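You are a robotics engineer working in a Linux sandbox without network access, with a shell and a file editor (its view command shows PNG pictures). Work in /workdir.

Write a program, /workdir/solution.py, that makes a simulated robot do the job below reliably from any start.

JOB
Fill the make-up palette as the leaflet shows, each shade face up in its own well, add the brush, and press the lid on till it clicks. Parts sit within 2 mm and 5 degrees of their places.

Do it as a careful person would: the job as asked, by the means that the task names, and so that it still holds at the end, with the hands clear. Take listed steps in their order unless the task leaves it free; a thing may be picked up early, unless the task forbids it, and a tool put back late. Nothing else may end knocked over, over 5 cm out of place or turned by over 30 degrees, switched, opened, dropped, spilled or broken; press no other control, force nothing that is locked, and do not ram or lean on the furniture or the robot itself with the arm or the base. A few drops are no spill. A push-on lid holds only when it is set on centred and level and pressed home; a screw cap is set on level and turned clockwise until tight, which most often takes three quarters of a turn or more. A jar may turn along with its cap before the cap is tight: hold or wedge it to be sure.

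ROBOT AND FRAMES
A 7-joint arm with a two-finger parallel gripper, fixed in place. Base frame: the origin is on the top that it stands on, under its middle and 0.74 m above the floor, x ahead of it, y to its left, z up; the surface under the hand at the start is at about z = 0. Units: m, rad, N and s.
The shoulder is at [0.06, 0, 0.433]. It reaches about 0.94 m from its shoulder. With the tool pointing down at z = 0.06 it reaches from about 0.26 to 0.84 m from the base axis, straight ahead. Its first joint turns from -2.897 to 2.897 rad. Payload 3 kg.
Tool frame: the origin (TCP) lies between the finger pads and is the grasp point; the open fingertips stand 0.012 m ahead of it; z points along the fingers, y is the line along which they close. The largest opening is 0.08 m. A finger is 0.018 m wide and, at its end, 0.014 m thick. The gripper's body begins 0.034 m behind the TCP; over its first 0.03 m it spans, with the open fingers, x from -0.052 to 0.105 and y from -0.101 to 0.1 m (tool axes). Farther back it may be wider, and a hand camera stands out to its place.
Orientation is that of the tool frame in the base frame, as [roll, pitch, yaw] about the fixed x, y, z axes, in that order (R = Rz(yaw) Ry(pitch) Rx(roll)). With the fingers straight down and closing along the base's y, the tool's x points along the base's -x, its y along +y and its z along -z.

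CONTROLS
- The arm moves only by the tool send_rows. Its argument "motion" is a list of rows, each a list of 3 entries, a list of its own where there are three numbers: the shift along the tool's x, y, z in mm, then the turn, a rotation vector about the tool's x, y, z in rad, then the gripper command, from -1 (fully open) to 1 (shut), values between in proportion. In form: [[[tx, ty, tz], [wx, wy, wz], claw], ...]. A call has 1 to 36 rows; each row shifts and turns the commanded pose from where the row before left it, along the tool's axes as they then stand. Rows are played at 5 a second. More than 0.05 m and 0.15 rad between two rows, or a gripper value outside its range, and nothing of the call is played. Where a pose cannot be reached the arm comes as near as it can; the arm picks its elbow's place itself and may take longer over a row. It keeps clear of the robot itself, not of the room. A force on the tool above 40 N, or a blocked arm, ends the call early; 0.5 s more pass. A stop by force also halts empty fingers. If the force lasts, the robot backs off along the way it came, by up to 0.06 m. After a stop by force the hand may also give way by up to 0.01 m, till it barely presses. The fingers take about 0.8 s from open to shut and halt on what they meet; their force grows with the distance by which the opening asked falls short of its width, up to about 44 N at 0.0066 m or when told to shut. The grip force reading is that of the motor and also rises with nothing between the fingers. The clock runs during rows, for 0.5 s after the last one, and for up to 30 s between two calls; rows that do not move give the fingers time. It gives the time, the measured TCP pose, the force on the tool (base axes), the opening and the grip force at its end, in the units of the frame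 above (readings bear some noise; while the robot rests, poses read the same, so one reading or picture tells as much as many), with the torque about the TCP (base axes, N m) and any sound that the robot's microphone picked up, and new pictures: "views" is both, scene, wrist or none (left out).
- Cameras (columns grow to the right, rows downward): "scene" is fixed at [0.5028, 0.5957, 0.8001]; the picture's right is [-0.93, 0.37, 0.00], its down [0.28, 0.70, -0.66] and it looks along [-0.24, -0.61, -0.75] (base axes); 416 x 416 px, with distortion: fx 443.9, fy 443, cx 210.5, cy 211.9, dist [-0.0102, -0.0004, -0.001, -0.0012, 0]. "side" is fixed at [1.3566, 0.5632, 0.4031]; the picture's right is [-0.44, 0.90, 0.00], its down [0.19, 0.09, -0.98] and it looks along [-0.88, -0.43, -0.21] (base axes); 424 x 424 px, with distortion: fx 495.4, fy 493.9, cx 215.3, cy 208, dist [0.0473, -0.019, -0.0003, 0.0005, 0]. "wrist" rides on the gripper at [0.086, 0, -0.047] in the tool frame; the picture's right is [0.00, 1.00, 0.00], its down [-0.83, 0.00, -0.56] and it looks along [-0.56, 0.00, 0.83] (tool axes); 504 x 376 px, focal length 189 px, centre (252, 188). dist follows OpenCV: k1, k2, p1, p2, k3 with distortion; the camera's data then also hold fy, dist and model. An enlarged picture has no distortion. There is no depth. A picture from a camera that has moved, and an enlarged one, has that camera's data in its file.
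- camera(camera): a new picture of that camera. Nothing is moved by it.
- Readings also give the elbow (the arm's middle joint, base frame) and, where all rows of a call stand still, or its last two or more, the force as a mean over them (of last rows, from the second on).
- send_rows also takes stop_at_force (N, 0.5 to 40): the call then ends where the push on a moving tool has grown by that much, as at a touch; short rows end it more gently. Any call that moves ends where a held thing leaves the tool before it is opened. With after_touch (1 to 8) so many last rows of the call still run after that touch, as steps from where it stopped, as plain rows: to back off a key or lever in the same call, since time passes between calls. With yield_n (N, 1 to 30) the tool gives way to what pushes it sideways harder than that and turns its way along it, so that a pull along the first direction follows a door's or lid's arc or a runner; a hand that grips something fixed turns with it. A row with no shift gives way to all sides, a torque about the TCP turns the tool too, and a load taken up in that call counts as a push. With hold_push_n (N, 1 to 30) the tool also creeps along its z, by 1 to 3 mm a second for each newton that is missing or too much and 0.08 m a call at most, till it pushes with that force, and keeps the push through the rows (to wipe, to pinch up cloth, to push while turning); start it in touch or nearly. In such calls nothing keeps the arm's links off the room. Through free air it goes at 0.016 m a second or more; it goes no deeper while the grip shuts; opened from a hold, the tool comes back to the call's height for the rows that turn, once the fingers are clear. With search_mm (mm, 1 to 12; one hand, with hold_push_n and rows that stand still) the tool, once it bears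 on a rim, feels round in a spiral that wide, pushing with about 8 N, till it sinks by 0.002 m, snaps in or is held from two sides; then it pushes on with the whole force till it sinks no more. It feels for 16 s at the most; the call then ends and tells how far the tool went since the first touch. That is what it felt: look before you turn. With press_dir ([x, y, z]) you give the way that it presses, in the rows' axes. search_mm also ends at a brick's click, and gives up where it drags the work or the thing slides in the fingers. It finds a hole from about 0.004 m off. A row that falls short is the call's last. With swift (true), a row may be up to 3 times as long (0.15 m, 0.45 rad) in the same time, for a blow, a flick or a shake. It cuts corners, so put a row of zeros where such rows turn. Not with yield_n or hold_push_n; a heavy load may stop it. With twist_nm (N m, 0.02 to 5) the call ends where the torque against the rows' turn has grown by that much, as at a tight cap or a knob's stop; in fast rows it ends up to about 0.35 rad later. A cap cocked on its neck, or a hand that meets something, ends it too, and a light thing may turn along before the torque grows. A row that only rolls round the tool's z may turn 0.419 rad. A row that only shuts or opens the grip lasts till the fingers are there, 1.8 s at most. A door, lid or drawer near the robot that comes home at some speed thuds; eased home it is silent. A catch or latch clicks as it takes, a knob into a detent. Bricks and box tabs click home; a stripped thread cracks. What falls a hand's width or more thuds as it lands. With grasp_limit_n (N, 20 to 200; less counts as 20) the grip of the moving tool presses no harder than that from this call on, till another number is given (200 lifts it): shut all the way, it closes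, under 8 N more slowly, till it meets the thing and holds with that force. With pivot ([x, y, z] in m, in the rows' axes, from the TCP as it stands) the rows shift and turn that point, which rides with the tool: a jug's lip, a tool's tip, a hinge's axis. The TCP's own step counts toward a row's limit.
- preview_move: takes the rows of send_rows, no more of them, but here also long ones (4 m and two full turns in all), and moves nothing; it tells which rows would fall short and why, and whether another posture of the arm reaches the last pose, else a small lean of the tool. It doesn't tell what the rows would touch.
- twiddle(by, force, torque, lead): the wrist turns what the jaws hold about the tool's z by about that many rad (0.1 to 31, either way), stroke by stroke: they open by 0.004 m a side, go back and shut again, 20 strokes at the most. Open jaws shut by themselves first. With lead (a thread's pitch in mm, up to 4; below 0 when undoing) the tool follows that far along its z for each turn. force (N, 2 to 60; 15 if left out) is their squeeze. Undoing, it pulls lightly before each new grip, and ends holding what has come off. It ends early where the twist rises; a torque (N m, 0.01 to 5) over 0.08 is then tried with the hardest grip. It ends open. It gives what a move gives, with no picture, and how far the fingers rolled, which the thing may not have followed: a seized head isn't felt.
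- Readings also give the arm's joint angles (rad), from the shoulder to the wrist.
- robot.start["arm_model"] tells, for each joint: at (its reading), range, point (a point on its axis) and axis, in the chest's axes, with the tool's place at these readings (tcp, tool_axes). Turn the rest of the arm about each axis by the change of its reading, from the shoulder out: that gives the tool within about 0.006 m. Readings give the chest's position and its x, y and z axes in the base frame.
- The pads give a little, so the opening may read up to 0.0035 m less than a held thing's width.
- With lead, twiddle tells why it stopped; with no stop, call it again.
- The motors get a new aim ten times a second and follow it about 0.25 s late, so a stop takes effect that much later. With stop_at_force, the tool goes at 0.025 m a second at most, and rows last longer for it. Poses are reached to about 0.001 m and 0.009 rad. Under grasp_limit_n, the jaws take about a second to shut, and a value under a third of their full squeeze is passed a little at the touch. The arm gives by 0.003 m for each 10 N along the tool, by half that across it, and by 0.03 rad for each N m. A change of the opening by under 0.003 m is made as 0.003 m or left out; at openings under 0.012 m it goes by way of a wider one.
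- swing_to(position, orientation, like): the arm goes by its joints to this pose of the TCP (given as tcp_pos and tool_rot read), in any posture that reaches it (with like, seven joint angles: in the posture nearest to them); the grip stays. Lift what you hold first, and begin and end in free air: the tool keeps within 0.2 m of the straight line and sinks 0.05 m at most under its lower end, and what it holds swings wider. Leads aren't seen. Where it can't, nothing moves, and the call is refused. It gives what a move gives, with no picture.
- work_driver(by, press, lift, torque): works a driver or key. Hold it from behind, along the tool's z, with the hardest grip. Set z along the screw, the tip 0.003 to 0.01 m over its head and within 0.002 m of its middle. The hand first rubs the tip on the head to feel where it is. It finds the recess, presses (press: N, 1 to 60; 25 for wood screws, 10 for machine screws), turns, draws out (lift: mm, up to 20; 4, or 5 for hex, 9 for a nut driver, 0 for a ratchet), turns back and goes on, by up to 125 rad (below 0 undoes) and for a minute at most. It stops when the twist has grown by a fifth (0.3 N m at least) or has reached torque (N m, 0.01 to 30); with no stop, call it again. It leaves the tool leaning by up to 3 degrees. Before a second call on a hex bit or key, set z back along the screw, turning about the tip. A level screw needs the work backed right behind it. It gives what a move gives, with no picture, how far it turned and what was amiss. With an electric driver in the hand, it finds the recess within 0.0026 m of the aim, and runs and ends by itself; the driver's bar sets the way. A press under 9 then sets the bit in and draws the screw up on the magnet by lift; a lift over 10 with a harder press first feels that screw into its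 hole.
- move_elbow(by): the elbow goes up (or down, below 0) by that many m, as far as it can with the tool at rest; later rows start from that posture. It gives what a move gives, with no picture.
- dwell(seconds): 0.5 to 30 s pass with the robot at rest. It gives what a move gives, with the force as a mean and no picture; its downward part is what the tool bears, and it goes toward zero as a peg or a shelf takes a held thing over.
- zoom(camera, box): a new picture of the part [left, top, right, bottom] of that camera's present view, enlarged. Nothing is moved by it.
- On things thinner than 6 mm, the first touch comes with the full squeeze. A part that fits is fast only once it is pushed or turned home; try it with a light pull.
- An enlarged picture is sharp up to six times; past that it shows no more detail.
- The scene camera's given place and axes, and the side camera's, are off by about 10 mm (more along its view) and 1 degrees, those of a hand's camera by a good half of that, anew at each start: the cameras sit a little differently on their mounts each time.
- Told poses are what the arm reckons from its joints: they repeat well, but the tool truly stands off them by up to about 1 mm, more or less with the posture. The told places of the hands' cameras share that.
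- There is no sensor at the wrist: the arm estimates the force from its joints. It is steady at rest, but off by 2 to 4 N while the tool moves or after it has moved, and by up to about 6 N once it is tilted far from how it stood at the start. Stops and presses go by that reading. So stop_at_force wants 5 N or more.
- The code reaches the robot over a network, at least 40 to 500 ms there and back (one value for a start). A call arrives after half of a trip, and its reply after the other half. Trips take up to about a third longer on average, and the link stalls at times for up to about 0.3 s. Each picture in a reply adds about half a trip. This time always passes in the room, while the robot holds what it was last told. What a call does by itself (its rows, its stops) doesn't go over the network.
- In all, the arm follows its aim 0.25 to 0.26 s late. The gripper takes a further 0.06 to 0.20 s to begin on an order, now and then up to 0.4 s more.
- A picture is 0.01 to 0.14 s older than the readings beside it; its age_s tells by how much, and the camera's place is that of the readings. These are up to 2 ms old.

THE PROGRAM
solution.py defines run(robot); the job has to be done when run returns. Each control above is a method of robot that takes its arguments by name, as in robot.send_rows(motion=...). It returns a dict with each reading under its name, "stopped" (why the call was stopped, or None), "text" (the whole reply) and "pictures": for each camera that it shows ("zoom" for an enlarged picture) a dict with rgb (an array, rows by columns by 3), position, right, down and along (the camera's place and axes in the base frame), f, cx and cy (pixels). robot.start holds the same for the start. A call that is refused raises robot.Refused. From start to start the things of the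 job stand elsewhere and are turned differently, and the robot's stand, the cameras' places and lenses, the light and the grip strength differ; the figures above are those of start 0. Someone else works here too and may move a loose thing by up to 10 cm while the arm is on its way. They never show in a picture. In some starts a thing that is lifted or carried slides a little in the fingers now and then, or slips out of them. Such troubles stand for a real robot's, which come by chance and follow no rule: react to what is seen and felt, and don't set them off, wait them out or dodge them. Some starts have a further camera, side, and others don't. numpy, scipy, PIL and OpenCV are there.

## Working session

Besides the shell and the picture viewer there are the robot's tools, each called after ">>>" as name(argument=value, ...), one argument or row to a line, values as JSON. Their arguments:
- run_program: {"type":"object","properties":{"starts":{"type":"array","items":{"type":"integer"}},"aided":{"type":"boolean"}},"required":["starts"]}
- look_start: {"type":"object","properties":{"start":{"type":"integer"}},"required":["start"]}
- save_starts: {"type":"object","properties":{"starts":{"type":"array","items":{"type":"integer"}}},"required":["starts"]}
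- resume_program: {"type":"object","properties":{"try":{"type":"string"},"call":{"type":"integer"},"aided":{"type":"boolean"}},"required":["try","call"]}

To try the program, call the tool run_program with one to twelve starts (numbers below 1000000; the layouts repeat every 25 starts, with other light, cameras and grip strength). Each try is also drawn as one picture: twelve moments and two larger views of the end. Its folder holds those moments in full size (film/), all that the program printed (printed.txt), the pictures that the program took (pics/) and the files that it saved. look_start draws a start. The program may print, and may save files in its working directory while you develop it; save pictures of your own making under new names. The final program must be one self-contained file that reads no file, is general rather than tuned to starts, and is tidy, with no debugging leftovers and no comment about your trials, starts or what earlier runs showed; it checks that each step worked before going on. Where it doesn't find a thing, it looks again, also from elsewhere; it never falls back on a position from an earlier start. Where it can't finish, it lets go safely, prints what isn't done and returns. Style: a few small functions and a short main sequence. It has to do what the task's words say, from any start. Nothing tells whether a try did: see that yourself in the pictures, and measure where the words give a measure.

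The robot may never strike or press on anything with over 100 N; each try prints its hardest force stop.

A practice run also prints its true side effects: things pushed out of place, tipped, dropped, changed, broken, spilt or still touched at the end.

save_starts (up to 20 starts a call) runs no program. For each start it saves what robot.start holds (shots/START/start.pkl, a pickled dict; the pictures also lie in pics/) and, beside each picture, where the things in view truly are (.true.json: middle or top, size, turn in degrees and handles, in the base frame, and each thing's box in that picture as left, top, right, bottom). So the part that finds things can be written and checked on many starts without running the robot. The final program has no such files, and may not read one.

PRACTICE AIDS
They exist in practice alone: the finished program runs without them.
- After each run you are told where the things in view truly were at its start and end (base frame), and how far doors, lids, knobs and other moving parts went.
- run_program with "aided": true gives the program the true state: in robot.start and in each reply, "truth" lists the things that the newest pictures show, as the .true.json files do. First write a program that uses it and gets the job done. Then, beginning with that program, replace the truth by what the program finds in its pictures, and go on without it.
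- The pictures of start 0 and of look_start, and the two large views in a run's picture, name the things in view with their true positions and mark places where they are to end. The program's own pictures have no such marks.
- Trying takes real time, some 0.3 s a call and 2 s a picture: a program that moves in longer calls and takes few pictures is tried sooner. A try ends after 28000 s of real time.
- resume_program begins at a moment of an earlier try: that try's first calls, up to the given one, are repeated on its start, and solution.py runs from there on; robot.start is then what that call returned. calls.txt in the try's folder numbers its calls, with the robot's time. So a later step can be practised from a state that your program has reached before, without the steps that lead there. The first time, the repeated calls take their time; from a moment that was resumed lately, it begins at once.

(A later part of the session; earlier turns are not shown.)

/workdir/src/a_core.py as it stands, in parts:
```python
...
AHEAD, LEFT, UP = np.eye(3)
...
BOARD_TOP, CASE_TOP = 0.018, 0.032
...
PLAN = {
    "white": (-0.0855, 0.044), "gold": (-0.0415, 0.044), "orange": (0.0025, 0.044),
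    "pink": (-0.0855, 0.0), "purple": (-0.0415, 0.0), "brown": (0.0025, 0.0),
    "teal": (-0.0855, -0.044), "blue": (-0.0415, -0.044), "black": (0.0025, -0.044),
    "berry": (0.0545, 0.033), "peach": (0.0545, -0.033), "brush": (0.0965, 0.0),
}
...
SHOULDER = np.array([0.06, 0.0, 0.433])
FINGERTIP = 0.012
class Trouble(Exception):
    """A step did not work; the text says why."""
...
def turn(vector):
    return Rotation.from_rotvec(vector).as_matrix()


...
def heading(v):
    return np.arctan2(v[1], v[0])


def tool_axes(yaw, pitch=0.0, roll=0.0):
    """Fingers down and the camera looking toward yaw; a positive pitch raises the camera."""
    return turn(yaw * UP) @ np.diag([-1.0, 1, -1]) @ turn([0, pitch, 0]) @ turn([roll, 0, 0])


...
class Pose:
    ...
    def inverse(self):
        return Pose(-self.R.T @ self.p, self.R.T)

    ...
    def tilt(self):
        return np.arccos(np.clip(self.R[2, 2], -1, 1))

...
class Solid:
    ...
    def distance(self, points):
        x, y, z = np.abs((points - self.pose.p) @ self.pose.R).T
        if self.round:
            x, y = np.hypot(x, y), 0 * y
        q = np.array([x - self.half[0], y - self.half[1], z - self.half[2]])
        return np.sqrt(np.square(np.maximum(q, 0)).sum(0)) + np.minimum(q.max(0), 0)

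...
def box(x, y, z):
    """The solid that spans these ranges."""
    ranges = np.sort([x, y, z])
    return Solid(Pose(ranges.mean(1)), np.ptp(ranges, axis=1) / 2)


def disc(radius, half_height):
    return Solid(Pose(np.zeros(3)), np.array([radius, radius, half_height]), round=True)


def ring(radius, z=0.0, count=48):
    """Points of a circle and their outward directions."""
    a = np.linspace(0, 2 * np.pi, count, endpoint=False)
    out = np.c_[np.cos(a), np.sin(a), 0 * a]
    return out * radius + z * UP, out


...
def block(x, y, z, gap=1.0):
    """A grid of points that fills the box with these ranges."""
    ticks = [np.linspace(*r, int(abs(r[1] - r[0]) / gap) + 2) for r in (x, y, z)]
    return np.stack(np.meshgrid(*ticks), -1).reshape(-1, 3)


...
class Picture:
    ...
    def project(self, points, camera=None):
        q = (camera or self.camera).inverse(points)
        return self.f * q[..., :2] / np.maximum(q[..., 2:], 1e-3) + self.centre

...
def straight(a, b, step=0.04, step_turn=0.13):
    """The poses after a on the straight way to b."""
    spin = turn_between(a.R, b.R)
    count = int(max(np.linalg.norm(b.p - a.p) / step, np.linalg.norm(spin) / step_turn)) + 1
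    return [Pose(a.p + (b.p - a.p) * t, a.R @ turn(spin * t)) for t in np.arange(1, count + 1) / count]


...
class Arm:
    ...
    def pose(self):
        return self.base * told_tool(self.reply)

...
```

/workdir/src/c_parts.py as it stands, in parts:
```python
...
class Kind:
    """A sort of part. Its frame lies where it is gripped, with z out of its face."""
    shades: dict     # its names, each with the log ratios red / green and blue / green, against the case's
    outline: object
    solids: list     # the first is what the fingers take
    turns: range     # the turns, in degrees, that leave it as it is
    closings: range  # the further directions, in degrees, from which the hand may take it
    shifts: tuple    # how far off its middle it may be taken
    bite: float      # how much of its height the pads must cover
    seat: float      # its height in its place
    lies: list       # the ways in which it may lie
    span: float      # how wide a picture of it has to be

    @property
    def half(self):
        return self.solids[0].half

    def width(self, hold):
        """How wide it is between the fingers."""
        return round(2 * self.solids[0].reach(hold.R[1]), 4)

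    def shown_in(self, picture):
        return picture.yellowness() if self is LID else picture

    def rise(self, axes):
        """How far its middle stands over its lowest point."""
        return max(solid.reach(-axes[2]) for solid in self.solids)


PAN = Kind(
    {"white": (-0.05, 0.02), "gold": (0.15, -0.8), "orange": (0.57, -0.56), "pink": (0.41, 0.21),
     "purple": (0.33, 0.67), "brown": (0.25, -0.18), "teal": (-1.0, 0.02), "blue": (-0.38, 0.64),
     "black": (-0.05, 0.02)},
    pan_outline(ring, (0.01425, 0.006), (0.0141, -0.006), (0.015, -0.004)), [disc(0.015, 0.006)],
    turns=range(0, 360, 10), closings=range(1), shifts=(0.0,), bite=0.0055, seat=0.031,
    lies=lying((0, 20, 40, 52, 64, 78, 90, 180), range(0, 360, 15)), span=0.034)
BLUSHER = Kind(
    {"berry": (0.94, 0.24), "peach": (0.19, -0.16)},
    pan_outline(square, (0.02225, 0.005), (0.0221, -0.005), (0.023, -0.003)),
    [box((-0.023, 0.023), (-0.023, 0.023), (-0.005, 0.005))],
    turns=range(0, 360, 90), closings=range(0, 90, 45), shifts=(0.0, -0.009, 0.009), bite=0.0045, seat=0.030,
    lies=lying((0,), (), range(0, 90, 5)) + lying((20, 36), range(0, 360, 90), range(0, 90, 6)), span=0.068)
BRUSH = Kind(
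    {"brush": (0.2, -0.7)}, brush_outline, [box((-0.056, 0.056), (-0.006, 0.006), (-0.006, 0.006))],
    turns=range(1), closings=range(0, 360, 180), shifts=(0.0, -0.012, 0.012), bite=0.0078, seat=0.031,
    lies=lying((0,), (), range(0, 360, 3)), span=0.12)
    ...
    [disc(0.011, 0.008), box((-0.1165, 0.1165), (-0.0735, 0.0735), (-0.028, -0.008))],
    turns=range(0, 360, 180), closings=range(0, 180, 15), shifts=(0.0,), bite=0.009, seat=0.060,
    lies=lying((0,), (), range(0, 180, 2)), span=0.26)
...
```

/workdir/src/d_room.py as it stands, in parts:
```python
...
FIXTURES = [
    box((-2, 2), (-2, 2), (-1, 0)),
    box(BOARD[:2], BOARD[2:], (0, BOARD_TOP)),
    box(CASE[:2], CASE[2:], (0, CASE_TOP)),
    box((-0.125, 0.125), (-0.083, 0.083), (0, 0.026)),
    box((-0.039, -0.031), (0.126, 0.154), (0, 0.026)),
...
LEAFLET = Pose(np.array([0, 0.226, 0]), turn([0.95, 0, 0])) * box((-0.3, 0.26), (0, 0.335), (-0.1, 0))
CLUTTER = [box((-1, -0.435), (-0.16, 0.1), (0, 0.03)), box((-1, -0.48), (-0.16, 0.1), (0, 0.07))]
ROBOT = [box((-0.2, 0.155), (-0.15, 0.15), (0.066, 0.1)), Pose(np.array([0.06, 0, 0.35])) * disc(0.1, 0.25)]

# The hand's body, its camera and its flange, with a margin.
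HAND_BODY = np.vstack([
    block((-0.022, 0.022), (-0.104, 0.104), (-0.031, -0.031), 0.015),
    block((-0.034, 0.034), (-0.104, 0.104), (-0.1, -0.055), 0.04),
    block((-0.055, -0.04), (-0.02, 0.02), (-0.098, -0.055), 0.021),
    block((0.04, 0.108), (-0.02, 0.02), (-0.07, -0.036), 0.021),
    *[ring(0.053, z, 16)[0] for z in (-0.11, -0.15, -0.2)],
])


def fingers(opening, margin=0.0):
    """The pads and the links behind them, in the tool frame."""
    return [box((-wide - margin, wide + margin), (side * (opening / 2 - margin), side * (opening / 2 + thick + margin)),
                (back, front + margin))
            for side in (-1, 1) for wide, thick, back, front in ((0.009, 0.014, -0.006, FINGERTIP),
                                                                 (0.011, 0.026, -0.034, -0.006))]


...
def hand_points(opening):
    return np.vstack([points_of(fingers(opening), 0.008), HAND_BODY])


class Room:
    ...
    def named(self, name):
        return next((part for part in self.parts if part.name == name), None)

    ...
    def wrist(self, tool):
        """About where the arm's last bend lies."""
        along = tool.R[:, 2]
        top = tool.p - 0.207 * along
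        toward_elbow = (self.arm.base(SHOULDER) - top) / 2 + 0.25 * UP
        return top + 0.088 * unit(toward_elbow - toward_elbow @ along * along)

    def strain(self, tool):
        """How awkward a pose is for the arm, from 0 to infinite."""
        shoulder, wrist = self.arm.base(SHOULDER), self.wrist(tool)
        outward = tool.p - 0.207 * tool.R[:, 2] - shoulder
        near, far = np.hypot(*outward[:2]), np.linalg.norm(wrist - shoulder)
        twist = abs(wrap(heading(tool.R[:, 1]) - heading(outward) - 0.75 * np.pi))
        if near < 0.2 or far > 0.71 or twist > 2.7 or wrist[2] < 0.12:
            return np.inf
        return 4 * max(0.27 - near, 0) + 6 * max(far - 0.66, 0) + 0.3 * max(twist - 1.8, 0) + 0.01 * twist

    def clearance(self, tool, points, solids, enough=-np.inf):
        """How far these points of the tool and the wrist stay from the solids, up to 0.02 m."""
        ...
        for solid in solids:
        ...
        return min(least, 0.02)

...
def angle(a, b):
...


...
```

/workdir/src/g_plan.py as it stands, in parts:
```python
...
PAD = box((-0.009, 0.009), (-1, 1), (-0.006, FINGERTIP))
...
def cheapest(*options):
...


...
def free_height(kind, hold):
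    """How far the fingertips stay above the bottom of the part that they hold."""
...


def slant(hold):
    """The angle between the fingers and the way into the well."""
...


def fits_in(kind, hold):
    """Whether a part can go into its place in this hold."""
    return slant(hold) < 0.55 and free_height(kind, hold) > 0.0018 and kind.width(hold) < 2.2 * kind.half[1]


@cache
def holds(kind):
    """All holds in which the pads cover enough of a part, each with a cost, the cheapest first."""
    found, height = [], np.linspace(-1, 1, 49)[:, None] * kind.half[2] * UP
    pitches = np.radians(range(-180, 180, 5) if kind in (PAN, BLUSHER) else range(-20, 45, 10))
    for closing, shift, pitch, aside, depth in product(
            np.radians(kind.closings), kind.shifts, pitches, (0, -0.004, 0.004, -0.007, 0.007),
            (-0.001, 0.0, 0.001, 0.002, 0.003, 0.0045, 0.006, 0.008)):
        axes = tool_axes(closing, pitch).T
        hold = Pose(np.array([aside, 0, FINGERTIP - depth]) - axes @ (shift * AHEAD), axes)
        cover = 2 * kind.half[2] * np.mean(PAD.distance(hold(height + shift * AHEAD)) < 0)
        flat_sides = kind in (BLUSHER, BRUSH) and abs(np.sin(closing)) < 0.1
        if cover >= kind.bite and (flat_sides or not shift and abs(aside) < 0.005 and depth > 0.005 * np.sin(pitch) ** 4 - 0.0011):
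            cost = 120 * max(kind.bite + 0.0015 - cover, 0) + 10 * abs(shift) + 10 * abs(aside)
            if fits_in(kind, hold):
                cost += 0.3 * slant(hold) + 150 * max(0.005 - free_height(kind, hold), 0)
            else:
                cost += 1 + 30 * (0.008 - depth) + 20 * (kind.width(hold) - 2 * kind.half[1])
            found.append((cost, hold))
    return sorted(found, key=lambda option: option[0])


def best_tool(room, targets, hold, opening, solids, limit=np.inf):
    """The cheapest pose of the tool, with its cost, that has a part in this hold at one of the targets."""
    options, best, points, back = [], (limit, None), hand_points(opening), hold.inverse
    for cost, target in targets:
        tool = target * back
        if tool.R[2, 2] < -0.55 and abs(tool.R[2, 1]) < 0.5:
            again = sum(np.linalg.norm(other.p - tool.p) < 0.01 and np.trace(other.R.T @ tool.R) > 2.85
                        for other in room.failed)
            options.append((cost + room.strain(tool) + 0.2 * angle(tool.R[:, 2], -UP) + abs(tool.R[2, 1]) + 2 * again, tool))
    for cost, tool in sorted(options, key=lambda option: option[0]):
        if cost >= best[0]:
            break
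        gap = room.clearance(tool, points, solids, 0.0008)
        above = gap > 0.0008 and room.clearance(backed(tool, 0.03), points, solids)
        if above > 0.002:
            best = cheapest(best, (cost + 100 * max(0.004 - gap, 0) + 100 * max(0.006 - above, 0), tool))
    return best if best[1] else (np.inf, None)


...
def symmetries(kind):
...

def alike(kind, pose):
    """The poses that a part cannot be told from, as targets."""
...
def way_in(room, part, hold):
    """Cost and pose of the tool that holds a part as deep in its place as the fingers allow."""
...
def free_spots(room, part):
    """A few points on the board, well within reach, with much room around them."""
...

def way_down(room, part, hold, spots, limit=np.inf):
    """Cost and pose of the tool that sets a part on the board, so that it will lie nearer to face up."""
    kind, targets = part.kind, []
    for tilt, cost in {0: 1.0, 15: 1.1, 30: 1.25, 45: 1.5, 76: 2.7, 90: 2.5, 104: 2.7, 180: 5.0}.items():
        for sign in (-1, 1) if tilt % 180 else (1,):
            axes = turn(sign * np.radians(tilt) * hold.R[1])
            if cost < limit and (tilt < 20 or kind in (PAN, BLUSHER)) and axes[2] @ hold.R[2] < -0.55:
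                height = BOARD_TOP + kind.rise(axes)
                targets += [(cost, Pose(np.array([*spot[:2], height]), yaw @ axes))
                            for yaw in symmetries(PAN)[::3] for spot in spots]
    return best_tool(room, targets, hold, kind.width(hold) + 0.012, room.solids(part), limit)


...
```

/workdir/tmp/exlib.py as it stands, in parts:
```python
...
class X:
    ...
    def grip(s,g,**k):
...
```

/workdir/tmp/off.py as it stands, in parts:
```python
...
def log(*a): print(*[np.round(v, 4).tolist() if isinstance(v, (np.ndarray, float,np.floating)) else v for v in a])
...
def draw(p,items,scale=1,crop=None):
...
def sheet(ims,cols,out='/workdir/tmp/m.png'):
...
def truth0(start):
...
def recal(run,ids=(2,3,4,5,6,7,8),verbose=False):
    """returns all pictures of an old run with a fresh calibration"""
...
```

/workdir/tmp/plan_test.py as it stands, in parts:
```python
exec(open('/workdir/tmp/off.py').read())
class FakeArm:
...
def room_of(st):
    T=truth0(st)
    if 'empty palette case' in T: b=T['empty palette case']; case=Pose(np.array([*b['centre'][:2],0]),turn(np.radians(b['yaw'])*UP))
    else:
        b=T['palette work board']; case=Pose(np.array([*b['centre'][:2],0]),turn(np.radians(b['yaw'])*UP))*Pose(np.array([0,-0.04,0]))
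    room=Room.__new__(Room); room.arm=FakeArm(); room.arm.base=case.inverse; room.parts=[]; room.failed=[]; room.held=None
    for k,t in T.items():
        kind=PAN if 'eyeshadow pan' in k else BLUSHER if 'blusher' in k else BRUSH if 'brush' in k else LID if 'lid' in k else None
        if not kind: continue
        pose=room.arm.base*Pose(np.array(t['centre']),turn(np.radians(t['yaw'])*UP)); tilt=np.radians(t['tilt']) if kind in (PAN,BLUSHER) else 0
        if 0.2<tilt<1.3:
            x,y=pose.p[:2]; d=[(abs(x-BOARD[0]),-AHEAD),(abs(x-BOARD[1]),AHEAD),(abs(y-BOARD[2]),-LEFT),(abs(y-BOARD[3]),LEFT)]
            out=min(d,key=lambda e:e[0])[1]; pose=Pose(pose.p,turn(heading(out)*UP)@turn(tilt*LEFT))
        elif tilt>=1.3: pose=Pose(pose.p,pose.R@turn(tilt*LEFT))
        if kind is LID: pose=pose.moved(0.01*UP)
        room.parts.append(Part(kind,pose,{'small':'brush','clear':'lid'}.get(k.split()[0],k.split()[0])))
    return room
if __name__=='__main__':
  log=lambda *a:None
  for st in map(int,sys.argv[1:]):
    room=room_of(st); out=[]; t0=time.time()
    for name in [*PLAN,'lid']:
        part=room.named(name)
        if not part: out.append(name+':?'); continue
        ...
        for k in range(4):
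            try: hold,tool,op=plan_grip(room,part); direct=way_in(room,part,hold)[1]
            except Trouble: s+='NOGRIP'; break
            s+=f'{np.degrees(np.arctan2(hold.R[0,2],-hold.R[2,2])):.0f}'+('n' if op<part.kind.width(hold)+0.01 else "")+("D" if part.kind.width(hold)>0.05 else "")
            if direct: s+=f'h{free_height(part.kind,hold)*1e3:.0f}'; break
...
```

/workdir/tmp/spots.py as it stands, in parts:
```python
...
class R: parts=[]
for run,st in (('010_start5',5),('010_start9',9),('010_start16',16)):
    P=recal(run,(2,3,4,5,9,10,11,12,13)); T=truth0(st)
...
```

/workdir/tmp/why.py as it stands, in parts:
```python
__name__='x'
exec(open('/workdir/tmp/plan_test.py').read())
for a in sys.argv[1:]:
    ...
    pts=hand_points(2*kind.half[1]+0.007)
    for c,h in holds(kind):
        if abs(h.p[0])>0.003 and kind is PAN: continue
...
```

```bash
cd /workdir; python3 - <<'E'
s=open('tmp/plan_test.py').read()
s=s.replace("    else:\n        b=T['palette work board']","    elif 'palette work board' not in T: return None\n    else:\n        b=T['palette work board']")
s=s.replace("room=room_of(st); out=[]; t0=time.time()\n","room=room_of(st); out=[]; t0=time.time()\n    if not room: continue\n")
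open('tmp/plan_test.py','w').write(s)
E
(python3 tmp/plan_test.py 19 20 21 22 23 24 | sed 's/ [a-z]*:0h5//g' > tmp/o1.txt 2>&1 & python3 tmp/why.py 2:brush 6:brush 13:brush 7:brown 7:blue 13:brown 17:blue 0:brown > tmp/o2.txt; wait); cat tmp/o1.txt tmp/o2.txt
```

```text
20 12s white[55]:-65>(30)0h5 blue[49]:0h5 berry:-20h4 brush:0nh4
21 17s orange[177]:160>(104)85>(30)0h5 pink:-5h4 teal[46]:0h5 berry:-15h4 brush:0h4
22 22s brown:-20h3 blue:10h4 black:15h5 peach:55>(15)20h4 brush:NOGRIP
23 21s brown:10h4 blue:10h4 black:15h5 peach:55>(15)20h4 brush:NOGRIP
2:brush at [-0.108  0.185  0.024] base [0.451 0.308 0.024] shoulder [ 0.2   -0.206  0.433] tilt 0.0
   feasible strain 791
   gap -5.9 solid 6 pt [  22. -104.  -31.] strain 0.0 phi 20.0 above 12.8 in inf down 1.1180584848947919
   gap -6.0 solid 6 pt [  22. -104.  -31.] strain 0.0 phi 20.0 above 12.7 in inf down 1.1180999467897232
   gap -6.0 solid 6 pt [  22. -104.  -31.] strain 0.0 phi 20.0 above 12.7 in inf down 1.118112068187774
6:brush at [-0.071  0.197  0.024] base [ 0.448 -0.206  0.024] shoulder [ 0.058 -0.223  0.433] tilt 0.0
   feasible strain 686
   gap -18.6 solid 6 pt [  22. -104.  -31.] strain 0.0 phi -20.0 above -0.5 in inf down 1.118161518524489
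   gap -18.6 solid 6 pt [-22. 104. -31.] strain 0.29 phi 20.0 above -0.5 in inf down 1.117527580240082
   gap -18.8 solid 6 pt [  22. -104.  -31.] strain 0.0 phi -20.0 above -0.6 in inf down 1.118215195940238
13:brush at [-0.085  0.197  0.024] base [ 0.564 -0.09   0.024] shoulder [ 0.208 -0.223  0.433] tilt 0.0
   feasible strain 816
   gap -16.9 solid 6 pt [ -22. -104.  -31.] strain 0.0 phi 20.0 above 1.6 in inf down 1.1177268750637712
   gap -16.9 solid 6 pt [ -22. -104.  -31.] strain 0.0 phi 20.0 above 1.5 in inf down 1.1177659382081668
   gap -17.0 solid 6 pt [ -22. -104.  -31.] strain 0.0 phi 20.0 above 1.5 in inf down 1.1178175216732325
7:brown at [-0.376 -0.116  0.015] base [0.443 0.231 0.015] shoulder [ 0.058 -0.223  0.433] tilt 90.0
   feasible strain 1214
   gap -6.6 solid 1 pt [-9. 19. 12.] strain 0.01 phi -40.0 above -2.3 in inf down 1.1880297282458478
   gap -6.6 solid 1 pt [-3. 19. 12.] strain 0.01 phi -35.0 above 4.0 in inf down 1.170882461272692
   gap -6.6 solid 8 pt [  22. -104.  -31.] strain 0.01 phi -50.0 above -4.8 in inf down 1.27005312122593
7:blue at [-0.076 -0.161  0.006] base [0.199 0.05  0.006] shoulder [ 0.058 -0.223  0.433] tilt 0.0
   feasible strain 1564
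   gap -0.2 solid 1 pt [ 9. 32.  0.] strain 0.38 phi -15.0 above 12.7 in inf down 1.1007758747745058
   gap -0.4 solid 1 pt [11. 32. -6.] strain 0.38 phi -15.0 above 11.8 in inf down 1.1007758747745058
   gap -0.4 solid 1 pt [ 9. 32.  0.] strain 0.38 phi -15.0 above 13.7 in 0.5763367817253792 down 1.1007758747745058
13:brown at [-0.301 -0.144  0.015] base [0.476 0.304 0.015] shoulder [ 0.208 -0.223  0.433] tilt 90.0
   feasible strain 1214
   gap -0.9 solid 1 pt [-9. 19. 12.] strain 0.18 phi 90.0 above 16.5 in inf down 1.657165391009937
   gap -0.9 solid 1 pt [ -9. -19.  12.] strain 0.01 phi -90.0 above 16.5 in inf down 2.500662155163081
   gap -1.6 solid 1 pt [ 9. 19. 12.] strain 0.18 phi 85.0 above 16.2 in inf down 1.5694995349833307
17:blue at [-0.067 -0.169  0.006] base [0.187 0.05  0.006] shoulder [ 0.058 -0.223  0.433] tilt 0.0
   feasible strain 1379
   gap -3.8 solid 1 pt [108. -20. -36.] strain 0.39 phi -20.0 above 13.2 in 0.4323758588131221 down 1.1186023393505264
   gap -3.8 solid 1 pt [108. -20. -36.] strain 0.36 phi -20.0 above 12.6 in 0.4323758588131221 down 1.1186023393505264
   gap -4.2 solid 1 pt [-55. -20. -55.] strain 0.04 phi 45.0 above 3.0 in inf down 1.2051130062313726
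0:brown at [-0.035 -0.154  0.006] base [0.21  0.052 0.006] shoulder [ 0.107 -0.223  0.433] tilt 0.0
   feasible strain 1721
   gap -2.7 solid 2 pt [-55. -20. -55.] strain 0.08 phi 35.0 above 7.4 in inf down 1.1712618704988405
   gap -2.8 solid 9 pt [  34. -104.  -55.] strain 0.14 phi 30.0 above 8.0 in inf down 1.1536723687534283
   gap -2.9 solid 2 pt [-55. -20. -55.] strain 0.09 phi 35.0 above 3.7 in inf down 1.2682328811199606
```

```bash
cd /workdir; cat > tmp/ov.py <<'E'
exec(open('/workdir/tmp/off.py').read())
def edges(s):
    L=[]
    for a in range(3):
        for u,v in product((-1,1),repeat=2):
            q=np.zeros((60,3)); q[:,a]=np.linspace(-1,1,60); q[:,(a+1)%3]=u; q[:,(a+2)%3]=v; L.append(s.pose(q*s.half))
    return np.vstack(L)
if __name__=='__main__':
  ims=[]
  for run,ids in (('010_start9',(7,8,11,13)),('010_start5',(7,8))):
    P=recal(run,(2,3,4,5,9,10,11,12,13))
    for i in ids:
        p=P[i-1]; it=[]
        for s,c in [(p.base*ROBOT[0],'red'),(LEAFLET,'cyan'),*[(f,'lime') for f in FIXTURES[1:2]+FIXTURES[4:]]]:
            e=edges(s); e=e[p.camera.inverse(e)[:,2]>0.05]; it.append((lambda eye,e=e:(e,0),Pose(np.zeros(3)),c))
        ims.append(draw(p,it,1.5))
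  sheet(ims,2)
E
python3 tmp/ov.py
```

```text
(no output)
```

View /workdir/tmp/m.png

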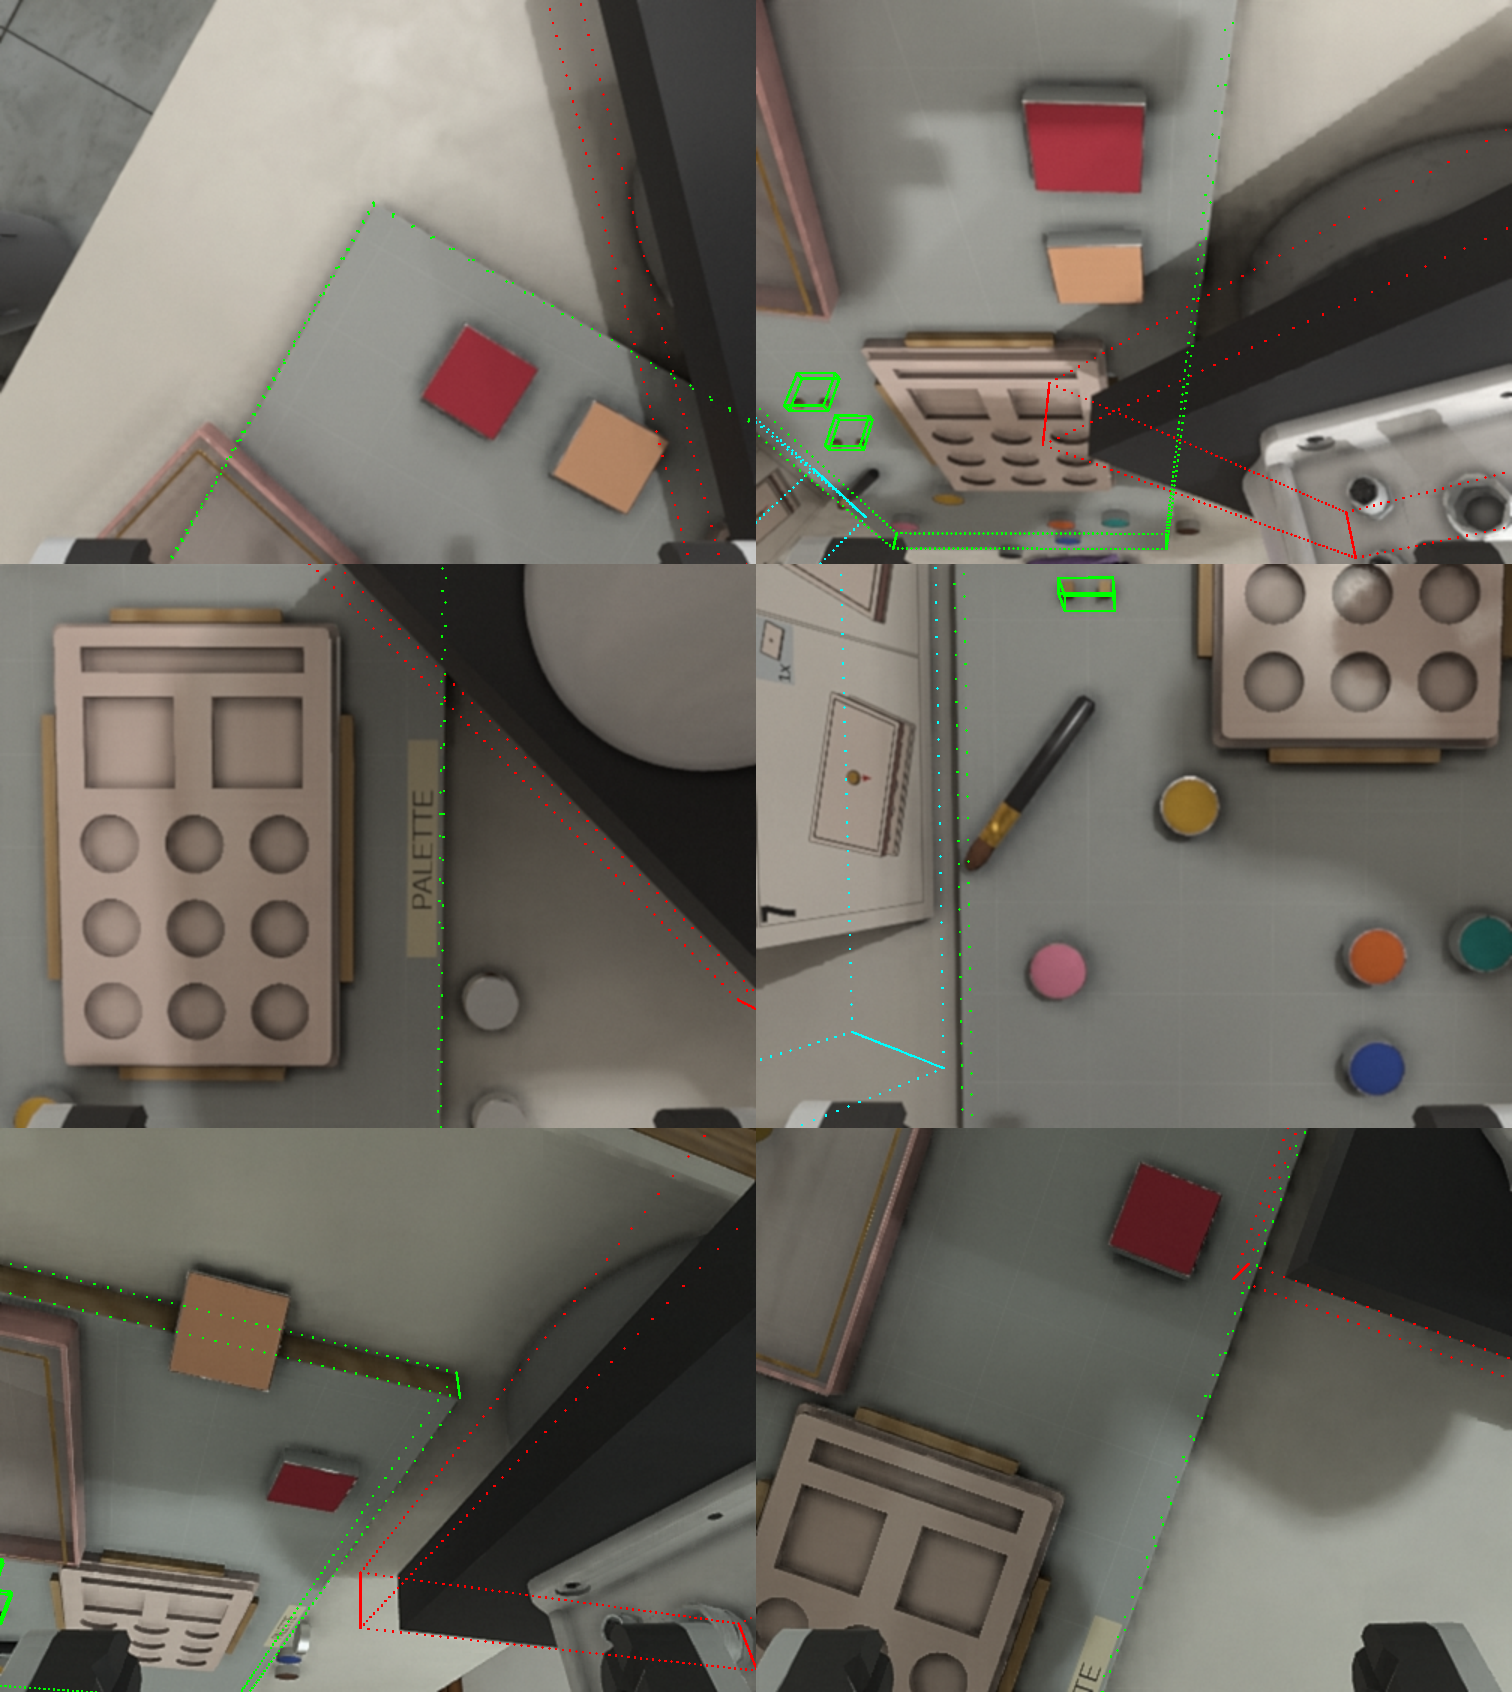

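```bash
cd /workdir; cat > tmp/ov2.py <<'E'
__name__='x'
exec(open('/workdir/tmp/ov.py').read())
P9=recal('010_start9',(2,3,4,5,9,10,11,12,13)); P5=recal('010_start5',(2,3,4,5,9,10,11,12,13))
def tri(obs):
    return least_squares(lambda x:np.concatenate([p.project(p.base(x))-np.array(u) for p,u in obs]),[.15,-.14,.09])
for o in ([(P9[7],(222.2,302.8)),(P5[6],(264.8,334.2)),(P5[7],(352.8,98.8))],[(P9[7],(222.8,264.2)),(P5[6],(264.8,298.2)),(P5[7],(337.5,109.5))]):
    r=tri(o); print(r.x.round(4),r.fun.round(1))
s=box((-0.2,0.15),(-0.135,0.135),(0.07,0.1)); ims=[]
for p in (P9[6],P9[7],P9[10],P9[11],P5[6],P5[7]):
    e=edges(p.base*s); e=e[p.camera.inverse(e)[:,2]>0.05]; ims.append(draw(p,[(lambda eye,e=e:(e,0),Pose(np.zeros(3)),'red')],1))
sheet(ims,3)
E
python3 tmp/ov2.py
```

```text
[ 0.1522 -0.1297  0.0985] [-7.8 -1.9 -2.2 -1.8  7.6 -1.2]
[ 0.1537 -0.1296  0.065 ] [-6.8 -2.3 -3.8 -1.1  8.6 -0.8]
```

View /workdir/tmp/m.png

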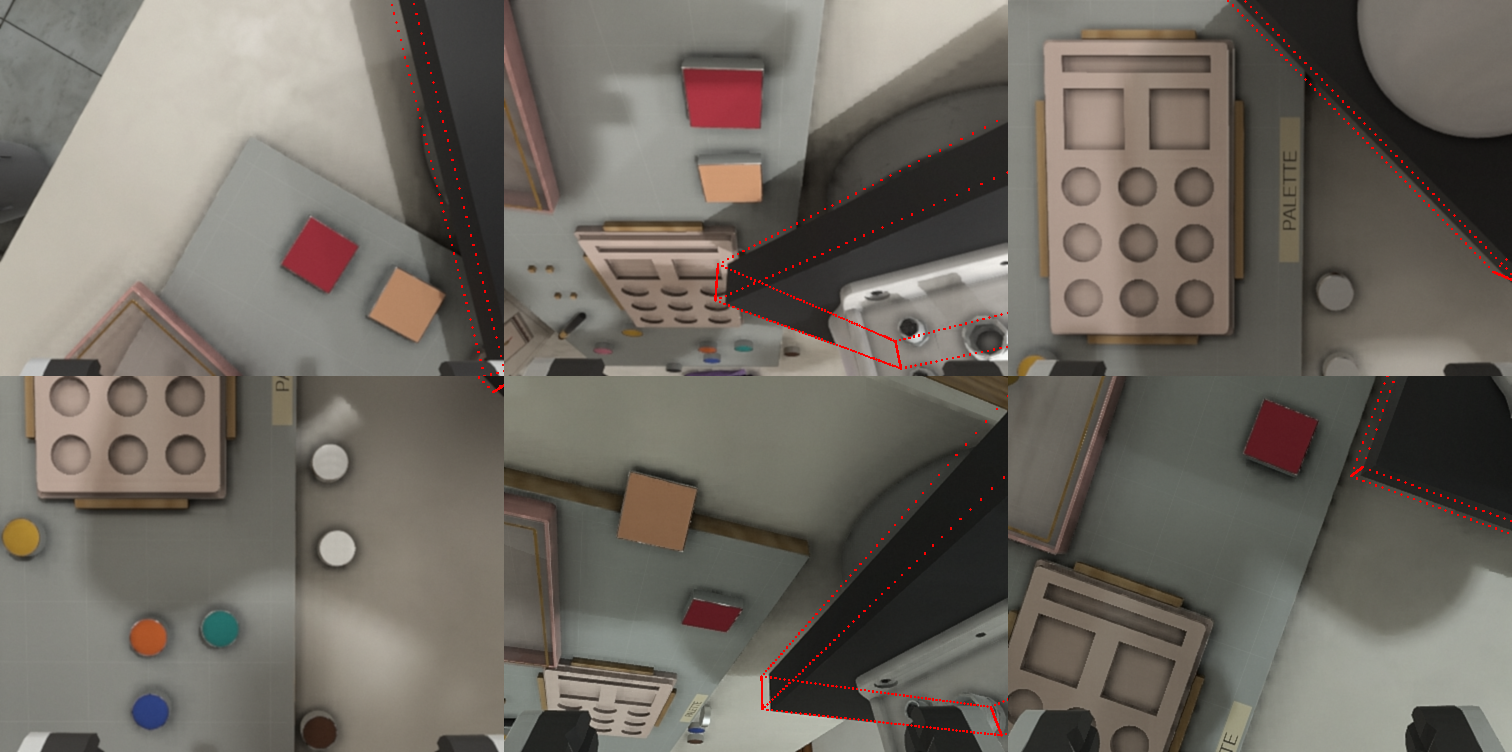

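```bash
cd /workdir; python3 - <<'E'
s=open('src/d_room.py').read()
s=s.replace("ROBOT = [box((-0.2, 0.155), (-0.15, 0.15), (0.066, 0.1)), Pose(np.array([0.06, 0, 0.35])) * disc(0.1, 0.25)]",
"ROBOT = [box((-0.2, 0.153), (-0.132, 0.132), (0.065, 0.1)), Pose(np.array([0.06, 0, 0.35])) * disc(0.1, 0.25),\n         disc(0.12, 0.065)]")
a=s.index("HAND_BODY = ");b=s.index("def fingers")
s=s[:a]+'''HAND_BODY = np.vstack([
    block((-0.021, 0.021), (-0.103, 0.103), (-0.0325, -0.0325), 0.015),
    block((-0.033, 0.033), (-0.103, 0.103), (-0.1, -0.055), 0.024),
    block((-0.0535, -0.04), (-0.02, 0.02), (-0.098, -0.056), 0.021),
    block((0.04, 0.1065), (-0.02, 0.02), (-0.07, -0.036), 0.021),
    *[ring(0.053, z, 16)[0] for z in (-0.11, -0.15, -0.2)],
])


'''+s[b:]
s=s.replace("if near < 0.2 or far","if near < 0.185 or far").replace("return 4 * max(0.27 - near, 0) + 6","return 4 * max(0.27 - near, 0) + 30 * max(0.205 - near, 0) + 6")
open('src/d_room.py','w').write(s)

s=open('src/c_parts.py').read()
s=s.replace('''    closings: range  # the further directions, in degrees, from which the hand may take it
    shifts: tuple    # how far off its middle it may be taken
''','''    grips: list      # where the hand may take it: from which direction, in degrees, and how far off its middle
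''')
s=s.replace("closings=range(1), shifts=(0.0,),","grips=[(0, 0.0)],")
s=s.replace("closings=range(0, 90, 45), shifts=(0.0, -0.009, 0.009),","grips=[(0, 0.0), (0, -0.009), (0, 0.009), (45, 0.0)],")
s=s.replace("closings=range(0, 360, 180), shifts=(0.0, -0.012, 0.012),","grips=list(product((0, 180), (0.0, -0.012, 0.012))),")
s=s.replace("closings=range(0, 180, 15), shifts=(0.0,),","grips=list(product(range(0, 180, 15), [0.0])),")
open('src/c_parts.py','w').write(s)

s=open('src/g_plan.py').read()
a=s.index("@cache\ndef holds");b=s.index("def best_tool")
s=s[:a]+'''def side_holds(kind):
    """The holds in which the pads cover enough of a part's sides, each with a cost."""
    height = np.linspace(-1, 1, 49)[:, None] * kind.half[2] * UP
    pitches = np.radians(range(-180, 180, 5) if kind in (PAN, BLUSHER) else range(-20, 45, 10))
    for (degrees, shift), pitch, aside, depth in product(kind.grips, pitches, (0, -0.004, 0.004, -0.007, 0.007),
                                                         (-0.001, 0.0, 0.001, 0.002, 0.003, 0.0045, 0.006, 0.008)):
        axes = tool_axes(np.radians(degrees), pitch).T
        hold = Pose(np.array([aside, 0, FINGERTIP - depth]) - axes @ (shift * AHEAD), axes)
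        cover = 2 * kind.half[2] * np.mean(PAD.distance(hold(height + shift * AHEAD)) < 0)
        flat_sides = kind in (BLUSHER, BRUSH) and degrees % 90 == 0
        well_inside = abs(aside) < 0.005 and depth > 0.005 * np.sin(pitch) ** 4 - 0.0011
        if cover >= kind.bite and (flat_sides or well_inside):
            cost = 120 * max(kind.bite + 0.0015 - cover, 0) + 10 * abs(shift) + 10 * abs(aside)
            if fits_in(kind, hold):
                yield cost + 0.3 * slant(hold) + 150 * max(0.005 - free_height(kind, hold), 0), hold
            else:
                yield cost + 1 + 30 * (0.008 - depth) + 20 * (kind.width(hold) - 2 * kind.half[1]), hold


@cache
def grips(kind):
    """All ways to take a part, the cheapest first: cost, opening, and the hold before and after closing."""
    found = [(cost + extra, min(kind.width(hold) + spare, 0.08), hold, hold)
             for cost, hold in side_holds(kind) for spare, extra in ((0.014, 0.0), (0.007, 0.15))]
    if kind is PAN:  # On its edge and with no room for a finger at its side, it is taken flat between the pads.
        for side in (-1, 1):
            hold = Pose(0.016 * UP, turn(side * np.pi / 2 * AHEAD))
            found.append((3.0, 0.026, hold, hold))
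    if kind is BRUSH:  # With no room for the hand across it, it is taken askew and swings round as the jaws shut.
        for yaw, skew, shift in product((0, np.pi), (-1.05, -0.8, 0.8, 1.05), (-0.038, -0.02, 0.02, 0.032)):
            askew, hold = (Pose(0.009 * UP, tool_axes(yaw + a).T) * Pose(-shift * AHEAD) for a in (skew, 0))
            found.append((2 + 0.5 * abs(skew) + 5 * abs(shift), 0.076, askew, hold))
    return sorted(found, key=lambda grip: grip[0])


'''+s[b:]
s=s.replace('''    return slant(hold) < 0.55 and free_height(kind, hold) > 0.0018 and kind.width(hold) < 2.2 * kind.half[1]
''','''    square_on = kind.width(hold) < 2.2 * kind.half[1] and abs(hold.p[0]) < 0.018
    return square_on and slant(hold) < 0.55 and free_height(kind, hold) > 0.0018
''')
a=s.index("def way_down");
s=s[:a]+'''def landing_cost(kind, tilt):
    """How far from done a part is that is let go on the board at this tilt."""
    if tilt < (0.9 if kind is PAN else 0.4):
        return 1 + 0.6 * tilt
    if kind in (PAN, BLUSHER) and abs(tilt - np.pi / 2) < 0.28:
        return 2.5 + abs(tilt - np.pi / 2)
    return 5.0 if tilt > 3 else np.inf


def way_down(room, part, hold, spots, limit=np.inf):
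    """Cost and pose of the tool that sets a part on the board, so that it will lie nearer to face up."""
    kind, targets = part.kind, []
    for pitch in np.radians((-28, -25, -20, -10, 0, 10, 20, 30, 40, 45, 50, 55)):
        lying_so = Pose(np.zeros(3), tool_axes(0, pitch) @ hold.R)
        cost, height = landing_cost(kind, lying_so.tilt), BOARD_TOP + kind.rise(lying_so.R)
        if cost < limit:
            targets += [(cost, Pose(np.array([*spot[:2], height]), yaw @ lying_so.R))
                        for yaw in symmetries(PAN)[::3] for spot in spots]
    return best_tool(room, targets, hold, kind.width(hold) + 0.012, room.solids(part), limit)


def plan_grip(room, part):
    """The tool's pose, the opening and the hold with which a part is best taken."""
    kind, solids, spots, best = part.kind, room.solids(), free_spots(room, part), (np.inf, None)
    for cost, opening, before, hold in grips(kind):
        if cost + (not fits_in(kind, hold)) >= best[0]:
            continue
        taking, tool = best_tool(room, alike(kind, part.pose), before, opening, solids, best[0] - cost)
        if tool and before is not hold:
            swept = [pose(block((-0.056, 0.056), (0, 0), (0, 0), 0.008)) for pose in straight(before, hold, 0.01)]
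            tool = room.clearance(tool, np.vstack(swept), room.solids(part)) > 0.005 and tool
        if tool:
            onward = way_in(room, part, hold)[0]
            if onward == np.inf:
                onward = fits_in(kind, hold) + way_down(room, part, hold, spots, best[0] - cost - taking)[0]
            best = cheapest(best, (cost + taking + onward, (tool, opening, hold)))
    if best[1] is None:
        raise Trouble("no grip is free")
    log('  plan', part.name, 'cost', best[0], 'slant', np.degrees(slant(best[1][2])), 'hold', best[1][2].p * 1e3,
        'lean', np.degrees(angle(best[1][0].R[:, 2], -UP)), 'open', best[1][1], 'free', free_height(kind, best[1][2]) * 1e3)
    return best[1]


'''
open('src/g_plan.py','w').write(s)
s=open('tmp/plan_test.py').read()
s=s.replace("hold,tool,op=plan_grip","tool,op,hold=plan_grip").replace('+("D" if','+("S" if op>0.07 and part.kind is BRUSH else "F" if part.kind is PAN and op<0.03 else "")+("D" if')
open('tmp/plan_test.py','w').write(s)
E
sed -i 's/for c,h in holds(kind)/for c,h in side_holds(kind)/' tmp/why.py
(python3 tmp/plan_test.py 0 2 6 7 13 3 > tmp/o1.txt 2>&1 &  python3 tmp/plan_test.py 5 12 17 22 23 9 > tmp/o2.txt 2>&1; wait); cat tmp/o1.txt tmp/o2.txt | sed 's/ [a-z]*:0h5//g'
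```

```text
0 17s purple[43]:0h5 brown:-10nh4 peach:30h3 brush:0h4
2 10s brown[50]:-20h3 teal[52]:0h5 black[56]:-25h3 peach:-20h4 brush:0S>(0)0h4
6 21s orange:-10h4 brown:10h4 blue:10h4 black:15h5 peach:30h3 brush:NOGRIP
7 20s purple[56]:0h5 brown[90]:180F>(90)-35>(25)10h4 blue:-15nh5 black[49]:-15h5 peach:30h3 brush:0h4
13 18s brown[90]:180F>(90)-35>(25)0h5 peach:50>(5)0h5 brush:0S>(0)0h4
3 15s orange:-5h4 peach:30h3 brush:20h3
5 17s white[90]:180F>(90)-35>(25)0h5 pink:15h5 peach[38]:0h5 brush:0h4
12 14s white[48]:-60>(35)0h5 berry[33]:0h5 peach[38]:NOGRIP brush:-20h3
17 26s white[49]:-20h4 orange[55]:0h5 brown:10h4 teal[177]:155>(100)85>(30)0h5 blue:-15h3 black:15h5 peach:30h3 brush:0h4
22 20s brown:-20h4 blue:10h4 black:15h5 peach:30h3 brush:NOGRIP
23 18s brown:10h4 blue:10h4 black:15h5 peach:30h3 brush:NOGRIP
9 39s white[177]:160>(105)85>(30)0h5 purple[177]:175>(175)155>(100)85>(30)0h5 peach:30h3 brush:10h4
```

```bash
cd /workdir; cat > tmp/why2.py <<'E'
__name__='x'
exec(open('/workdir/tmp/plan_test.py').read())
for a in sys.argv[1:]:
    room=room_of(int(a))
    for n in PLAN:
        if n=='brush': break
        if room.named(n): room.named(n).pose=room.named(n).goal
    part=room.named('brush'); solids=room.solids(); print(a,part.pose.p.round(3),np.degrees(heading(part.pose.R[:,0])).round())
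    for c,op,b,h in grips(BRUSH):
        if b is h: continue
        tool=part.pose*b.inverse; pts=hand_points(op); d=[so.distance(tool(pts)) for so in solids]; k=int(np.argmin([x.min() for x in d]))
        swept=np.vstack([pose(block((-0.056, 0.056), (0, 0), (0, 0), 0.008)) for pose in straight(b, h, 0.01)])
        sw=room.clearance(tool,swept,room.solids(part))
        if sw>0.004: print('  ',tool.p.round(3),np.degrees(heading(-tool.R[:,0])).round(),'gap',round(d[k].min()*1e3,1),k,(pts[d[k].argmin()]*1e3).round(),'strain',round(room.strain(tool),2),'wrist',round(LEAFLET.distance(room.wrist(tool))-.1,3),'sw',round(sw*1e3,1))
E
python3 tmp/why2.py 6 22
```

```text
6 [-0.071  0.197  0.024] 168.0
   [-0.051  0.192  0.033] -146.0 gap -13.7 6 [  21. -103.  -32.] strain 0.01 wrist 0.136 sw 6.0
   [-0.051  0.192  0.033] 34.0 gap -13.7 6 [-21. 103. -32.] strain 0.09 wrist 0.136 sw 6.0
   [-0.034  0.189  0.033] -146.0 gap -10.6 6 [  21. -103.  -32.] strain 0.01 wrist 0.14 sw 6.0
   [-0.034  0.189  0.033] 34.0 gap -10.6 6 [-21. 103. -32.] strain 0.08 wrist 0.14 sw 6.0
   [-0.051  0.192  0.033] -132.0 gap -7.9 6 [106. -20. -36.] strain 0.01 wrist 0.136 sw 6.0
   [-0.051  0.192  0.033] 48.0 gap -3.2 6 [-21. 103. -32.] strain 0.02 wrist 0.136 sw 6.0
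   [-0.034  0.189  0.033] -132.0 gap -4.9 6 [106. -20. -36.] strain 0.01 wrist 0.14 sw 6.0
   [-0.034  0.189  0.033] 48.0 gap -0.2 6 [-21. 103. -32.] strain 0.02 wrist 0.14 sw 6.0
22 [0.055 0.103 0.024] 6.0
```

```bash
cd /workdir; python3 - <<'E'
__name__='x'
exec(open('/workdir/tmp/plan_test.py').read())
for st in range(25):
    r=room_of(st)
    if not r: continue
    b=r.named('brush'); l=r.named('lid')
    print(st,'empty palette case' in truth0(st),b and (b.pose.p.round(3).tolist(),round(np.degrees(heading(b.pose.R[:,0])))),'lid',l and (l.pose.p.round(3).tolist(),round(np.degrees(heading(l.pose.R[:,0])))),'sh',r.arm.base(SHOULDER)[:2].round(2))
E
python3 - <<'E'
from PIL import Image
ims=[Image.open(f'/workdir/shots/{s}/pics/000_scene.png').resize((832,832),Image.LANCZOS) for s in (22,23)]
W=Image.new('RGB',(1664,832)); [W.paste(i,(832*k,0)) for k,i in enumerate(ims)]; W.save('/workdir/tmp/m.png')
E
```

```text
0 True ([-0.047, 0.169, 0.024], 7) lid ([0.243, 0.13, 0.046], 0) sh [ 0.11 -0.22]
1 True ([-0.109, 0.145, 0.024], -47) lid ([0.243, 0.13, 0.046], 0) sh [ 0.34 -0.27]
2 True ([-0.108, 0.185, 0.024], -164) lid ([0.243, 0.13, 0.046], 0) sh [ 0.2  -0.21]
3 True ([-0.187, 0.01, 0.024], 176) lid ([0.243, 0.13, 0.046], 0) sh [ 0.11 -0.22]
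4 True ([-0.1, 0.159, 0.024], 166) lid ([0.291, 0.08, 0.046], 16) sh [ 0.34 -0.27]
5 True ([-0.122, 0.155, 0.024], 102) lid ([0.243, 0.13, 0.046], 0) sh [ 0.34 -0.27]
6 True ([-0.071, 0.197, 0.024], 168) lid ([0.243, 0.13, 0.046], 0) sh [ 0.06 -0.22]
7 True ([-0.066, 0.119, 0.024], -7) lid ([0.298, 0.107, 0.046], -3) sh [ 0.06 -0.22]
8 True ([-0.088, 0.162, 0.024], 70) lid ([0.243, 0.13, 0.046], 0) sh [ 0.21 -0.22]
9 True ([-0.137, 0.171, 0.024], 144) lid ([0.288, 0.116, 0.046], 167) sh [ 0.11 -0.22]
10 True ([-0.077, 0.151, 0.024], -130) lid ([0.243, 0.129, 0.046], 0) sh [ 0.16 -0.22]
11 True ([-0.077, 0.158, 0.024], -111) lid ([0.243, 0.13, 0.046], 0) sh [ 0.4  -0.21]
12 True ([-0.048, 0.178, 0.024], -22) lid ([0.243, 0.13, 0.046], 0) sh [ 0.4  -0.21]
13 True ([-0.085, 0.197, 0.024], 14) lid ([0.243, 0.13, 0.046], 0) sh [ 0.21 -0.22]
14 True ([-0.052, 0.156, 0.024], 61) lid ([0.243, 0.13, 0.046], 0) sh [ 0.24 -0.27]
15 True ([-0.184, 0.114, 0.024], -142) lid ([0.243, 0.13, 0.046], 0) sh [ 0.4  -0.21]
16 True ([-0.19, 0.131, 0.024], 10) lid ([0.308, 0.17, 0.043], -93) sh [ 0.24 -0.27]
17 True ([-0.028, 0.171, 0.024], -14) lid ([0.299, 0.094, 0.046], 1) sh [ 0.06 -0.22]
18 True ([-0.137, 0.148, 0.024], 127) lid ([0.243, 0.13, 0.046], 0) sh [ 0.4  -0.21]
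20 True ([0.058, 0.158, 0.024], -61) lid ([0.243, 0.13, 0.046], 0) sh [ 0.34 -0.27]
21 True ([-0.141, 0.121, 0.024], 156) lid ([0.278, 0.079, 0.046], -159) sh [ 0.34 -0.27]
22 True ([0.055, 0.103, 0.024], 6) lid ([0.31, 0.196, 0.042], -86) sh [ 0.06 -0.22]
23 True ([0.002, 0.176, 0.024], -8) lid ([0.321, 0.122, 0.046], 174) sh [ 0.06 -0.22]
```

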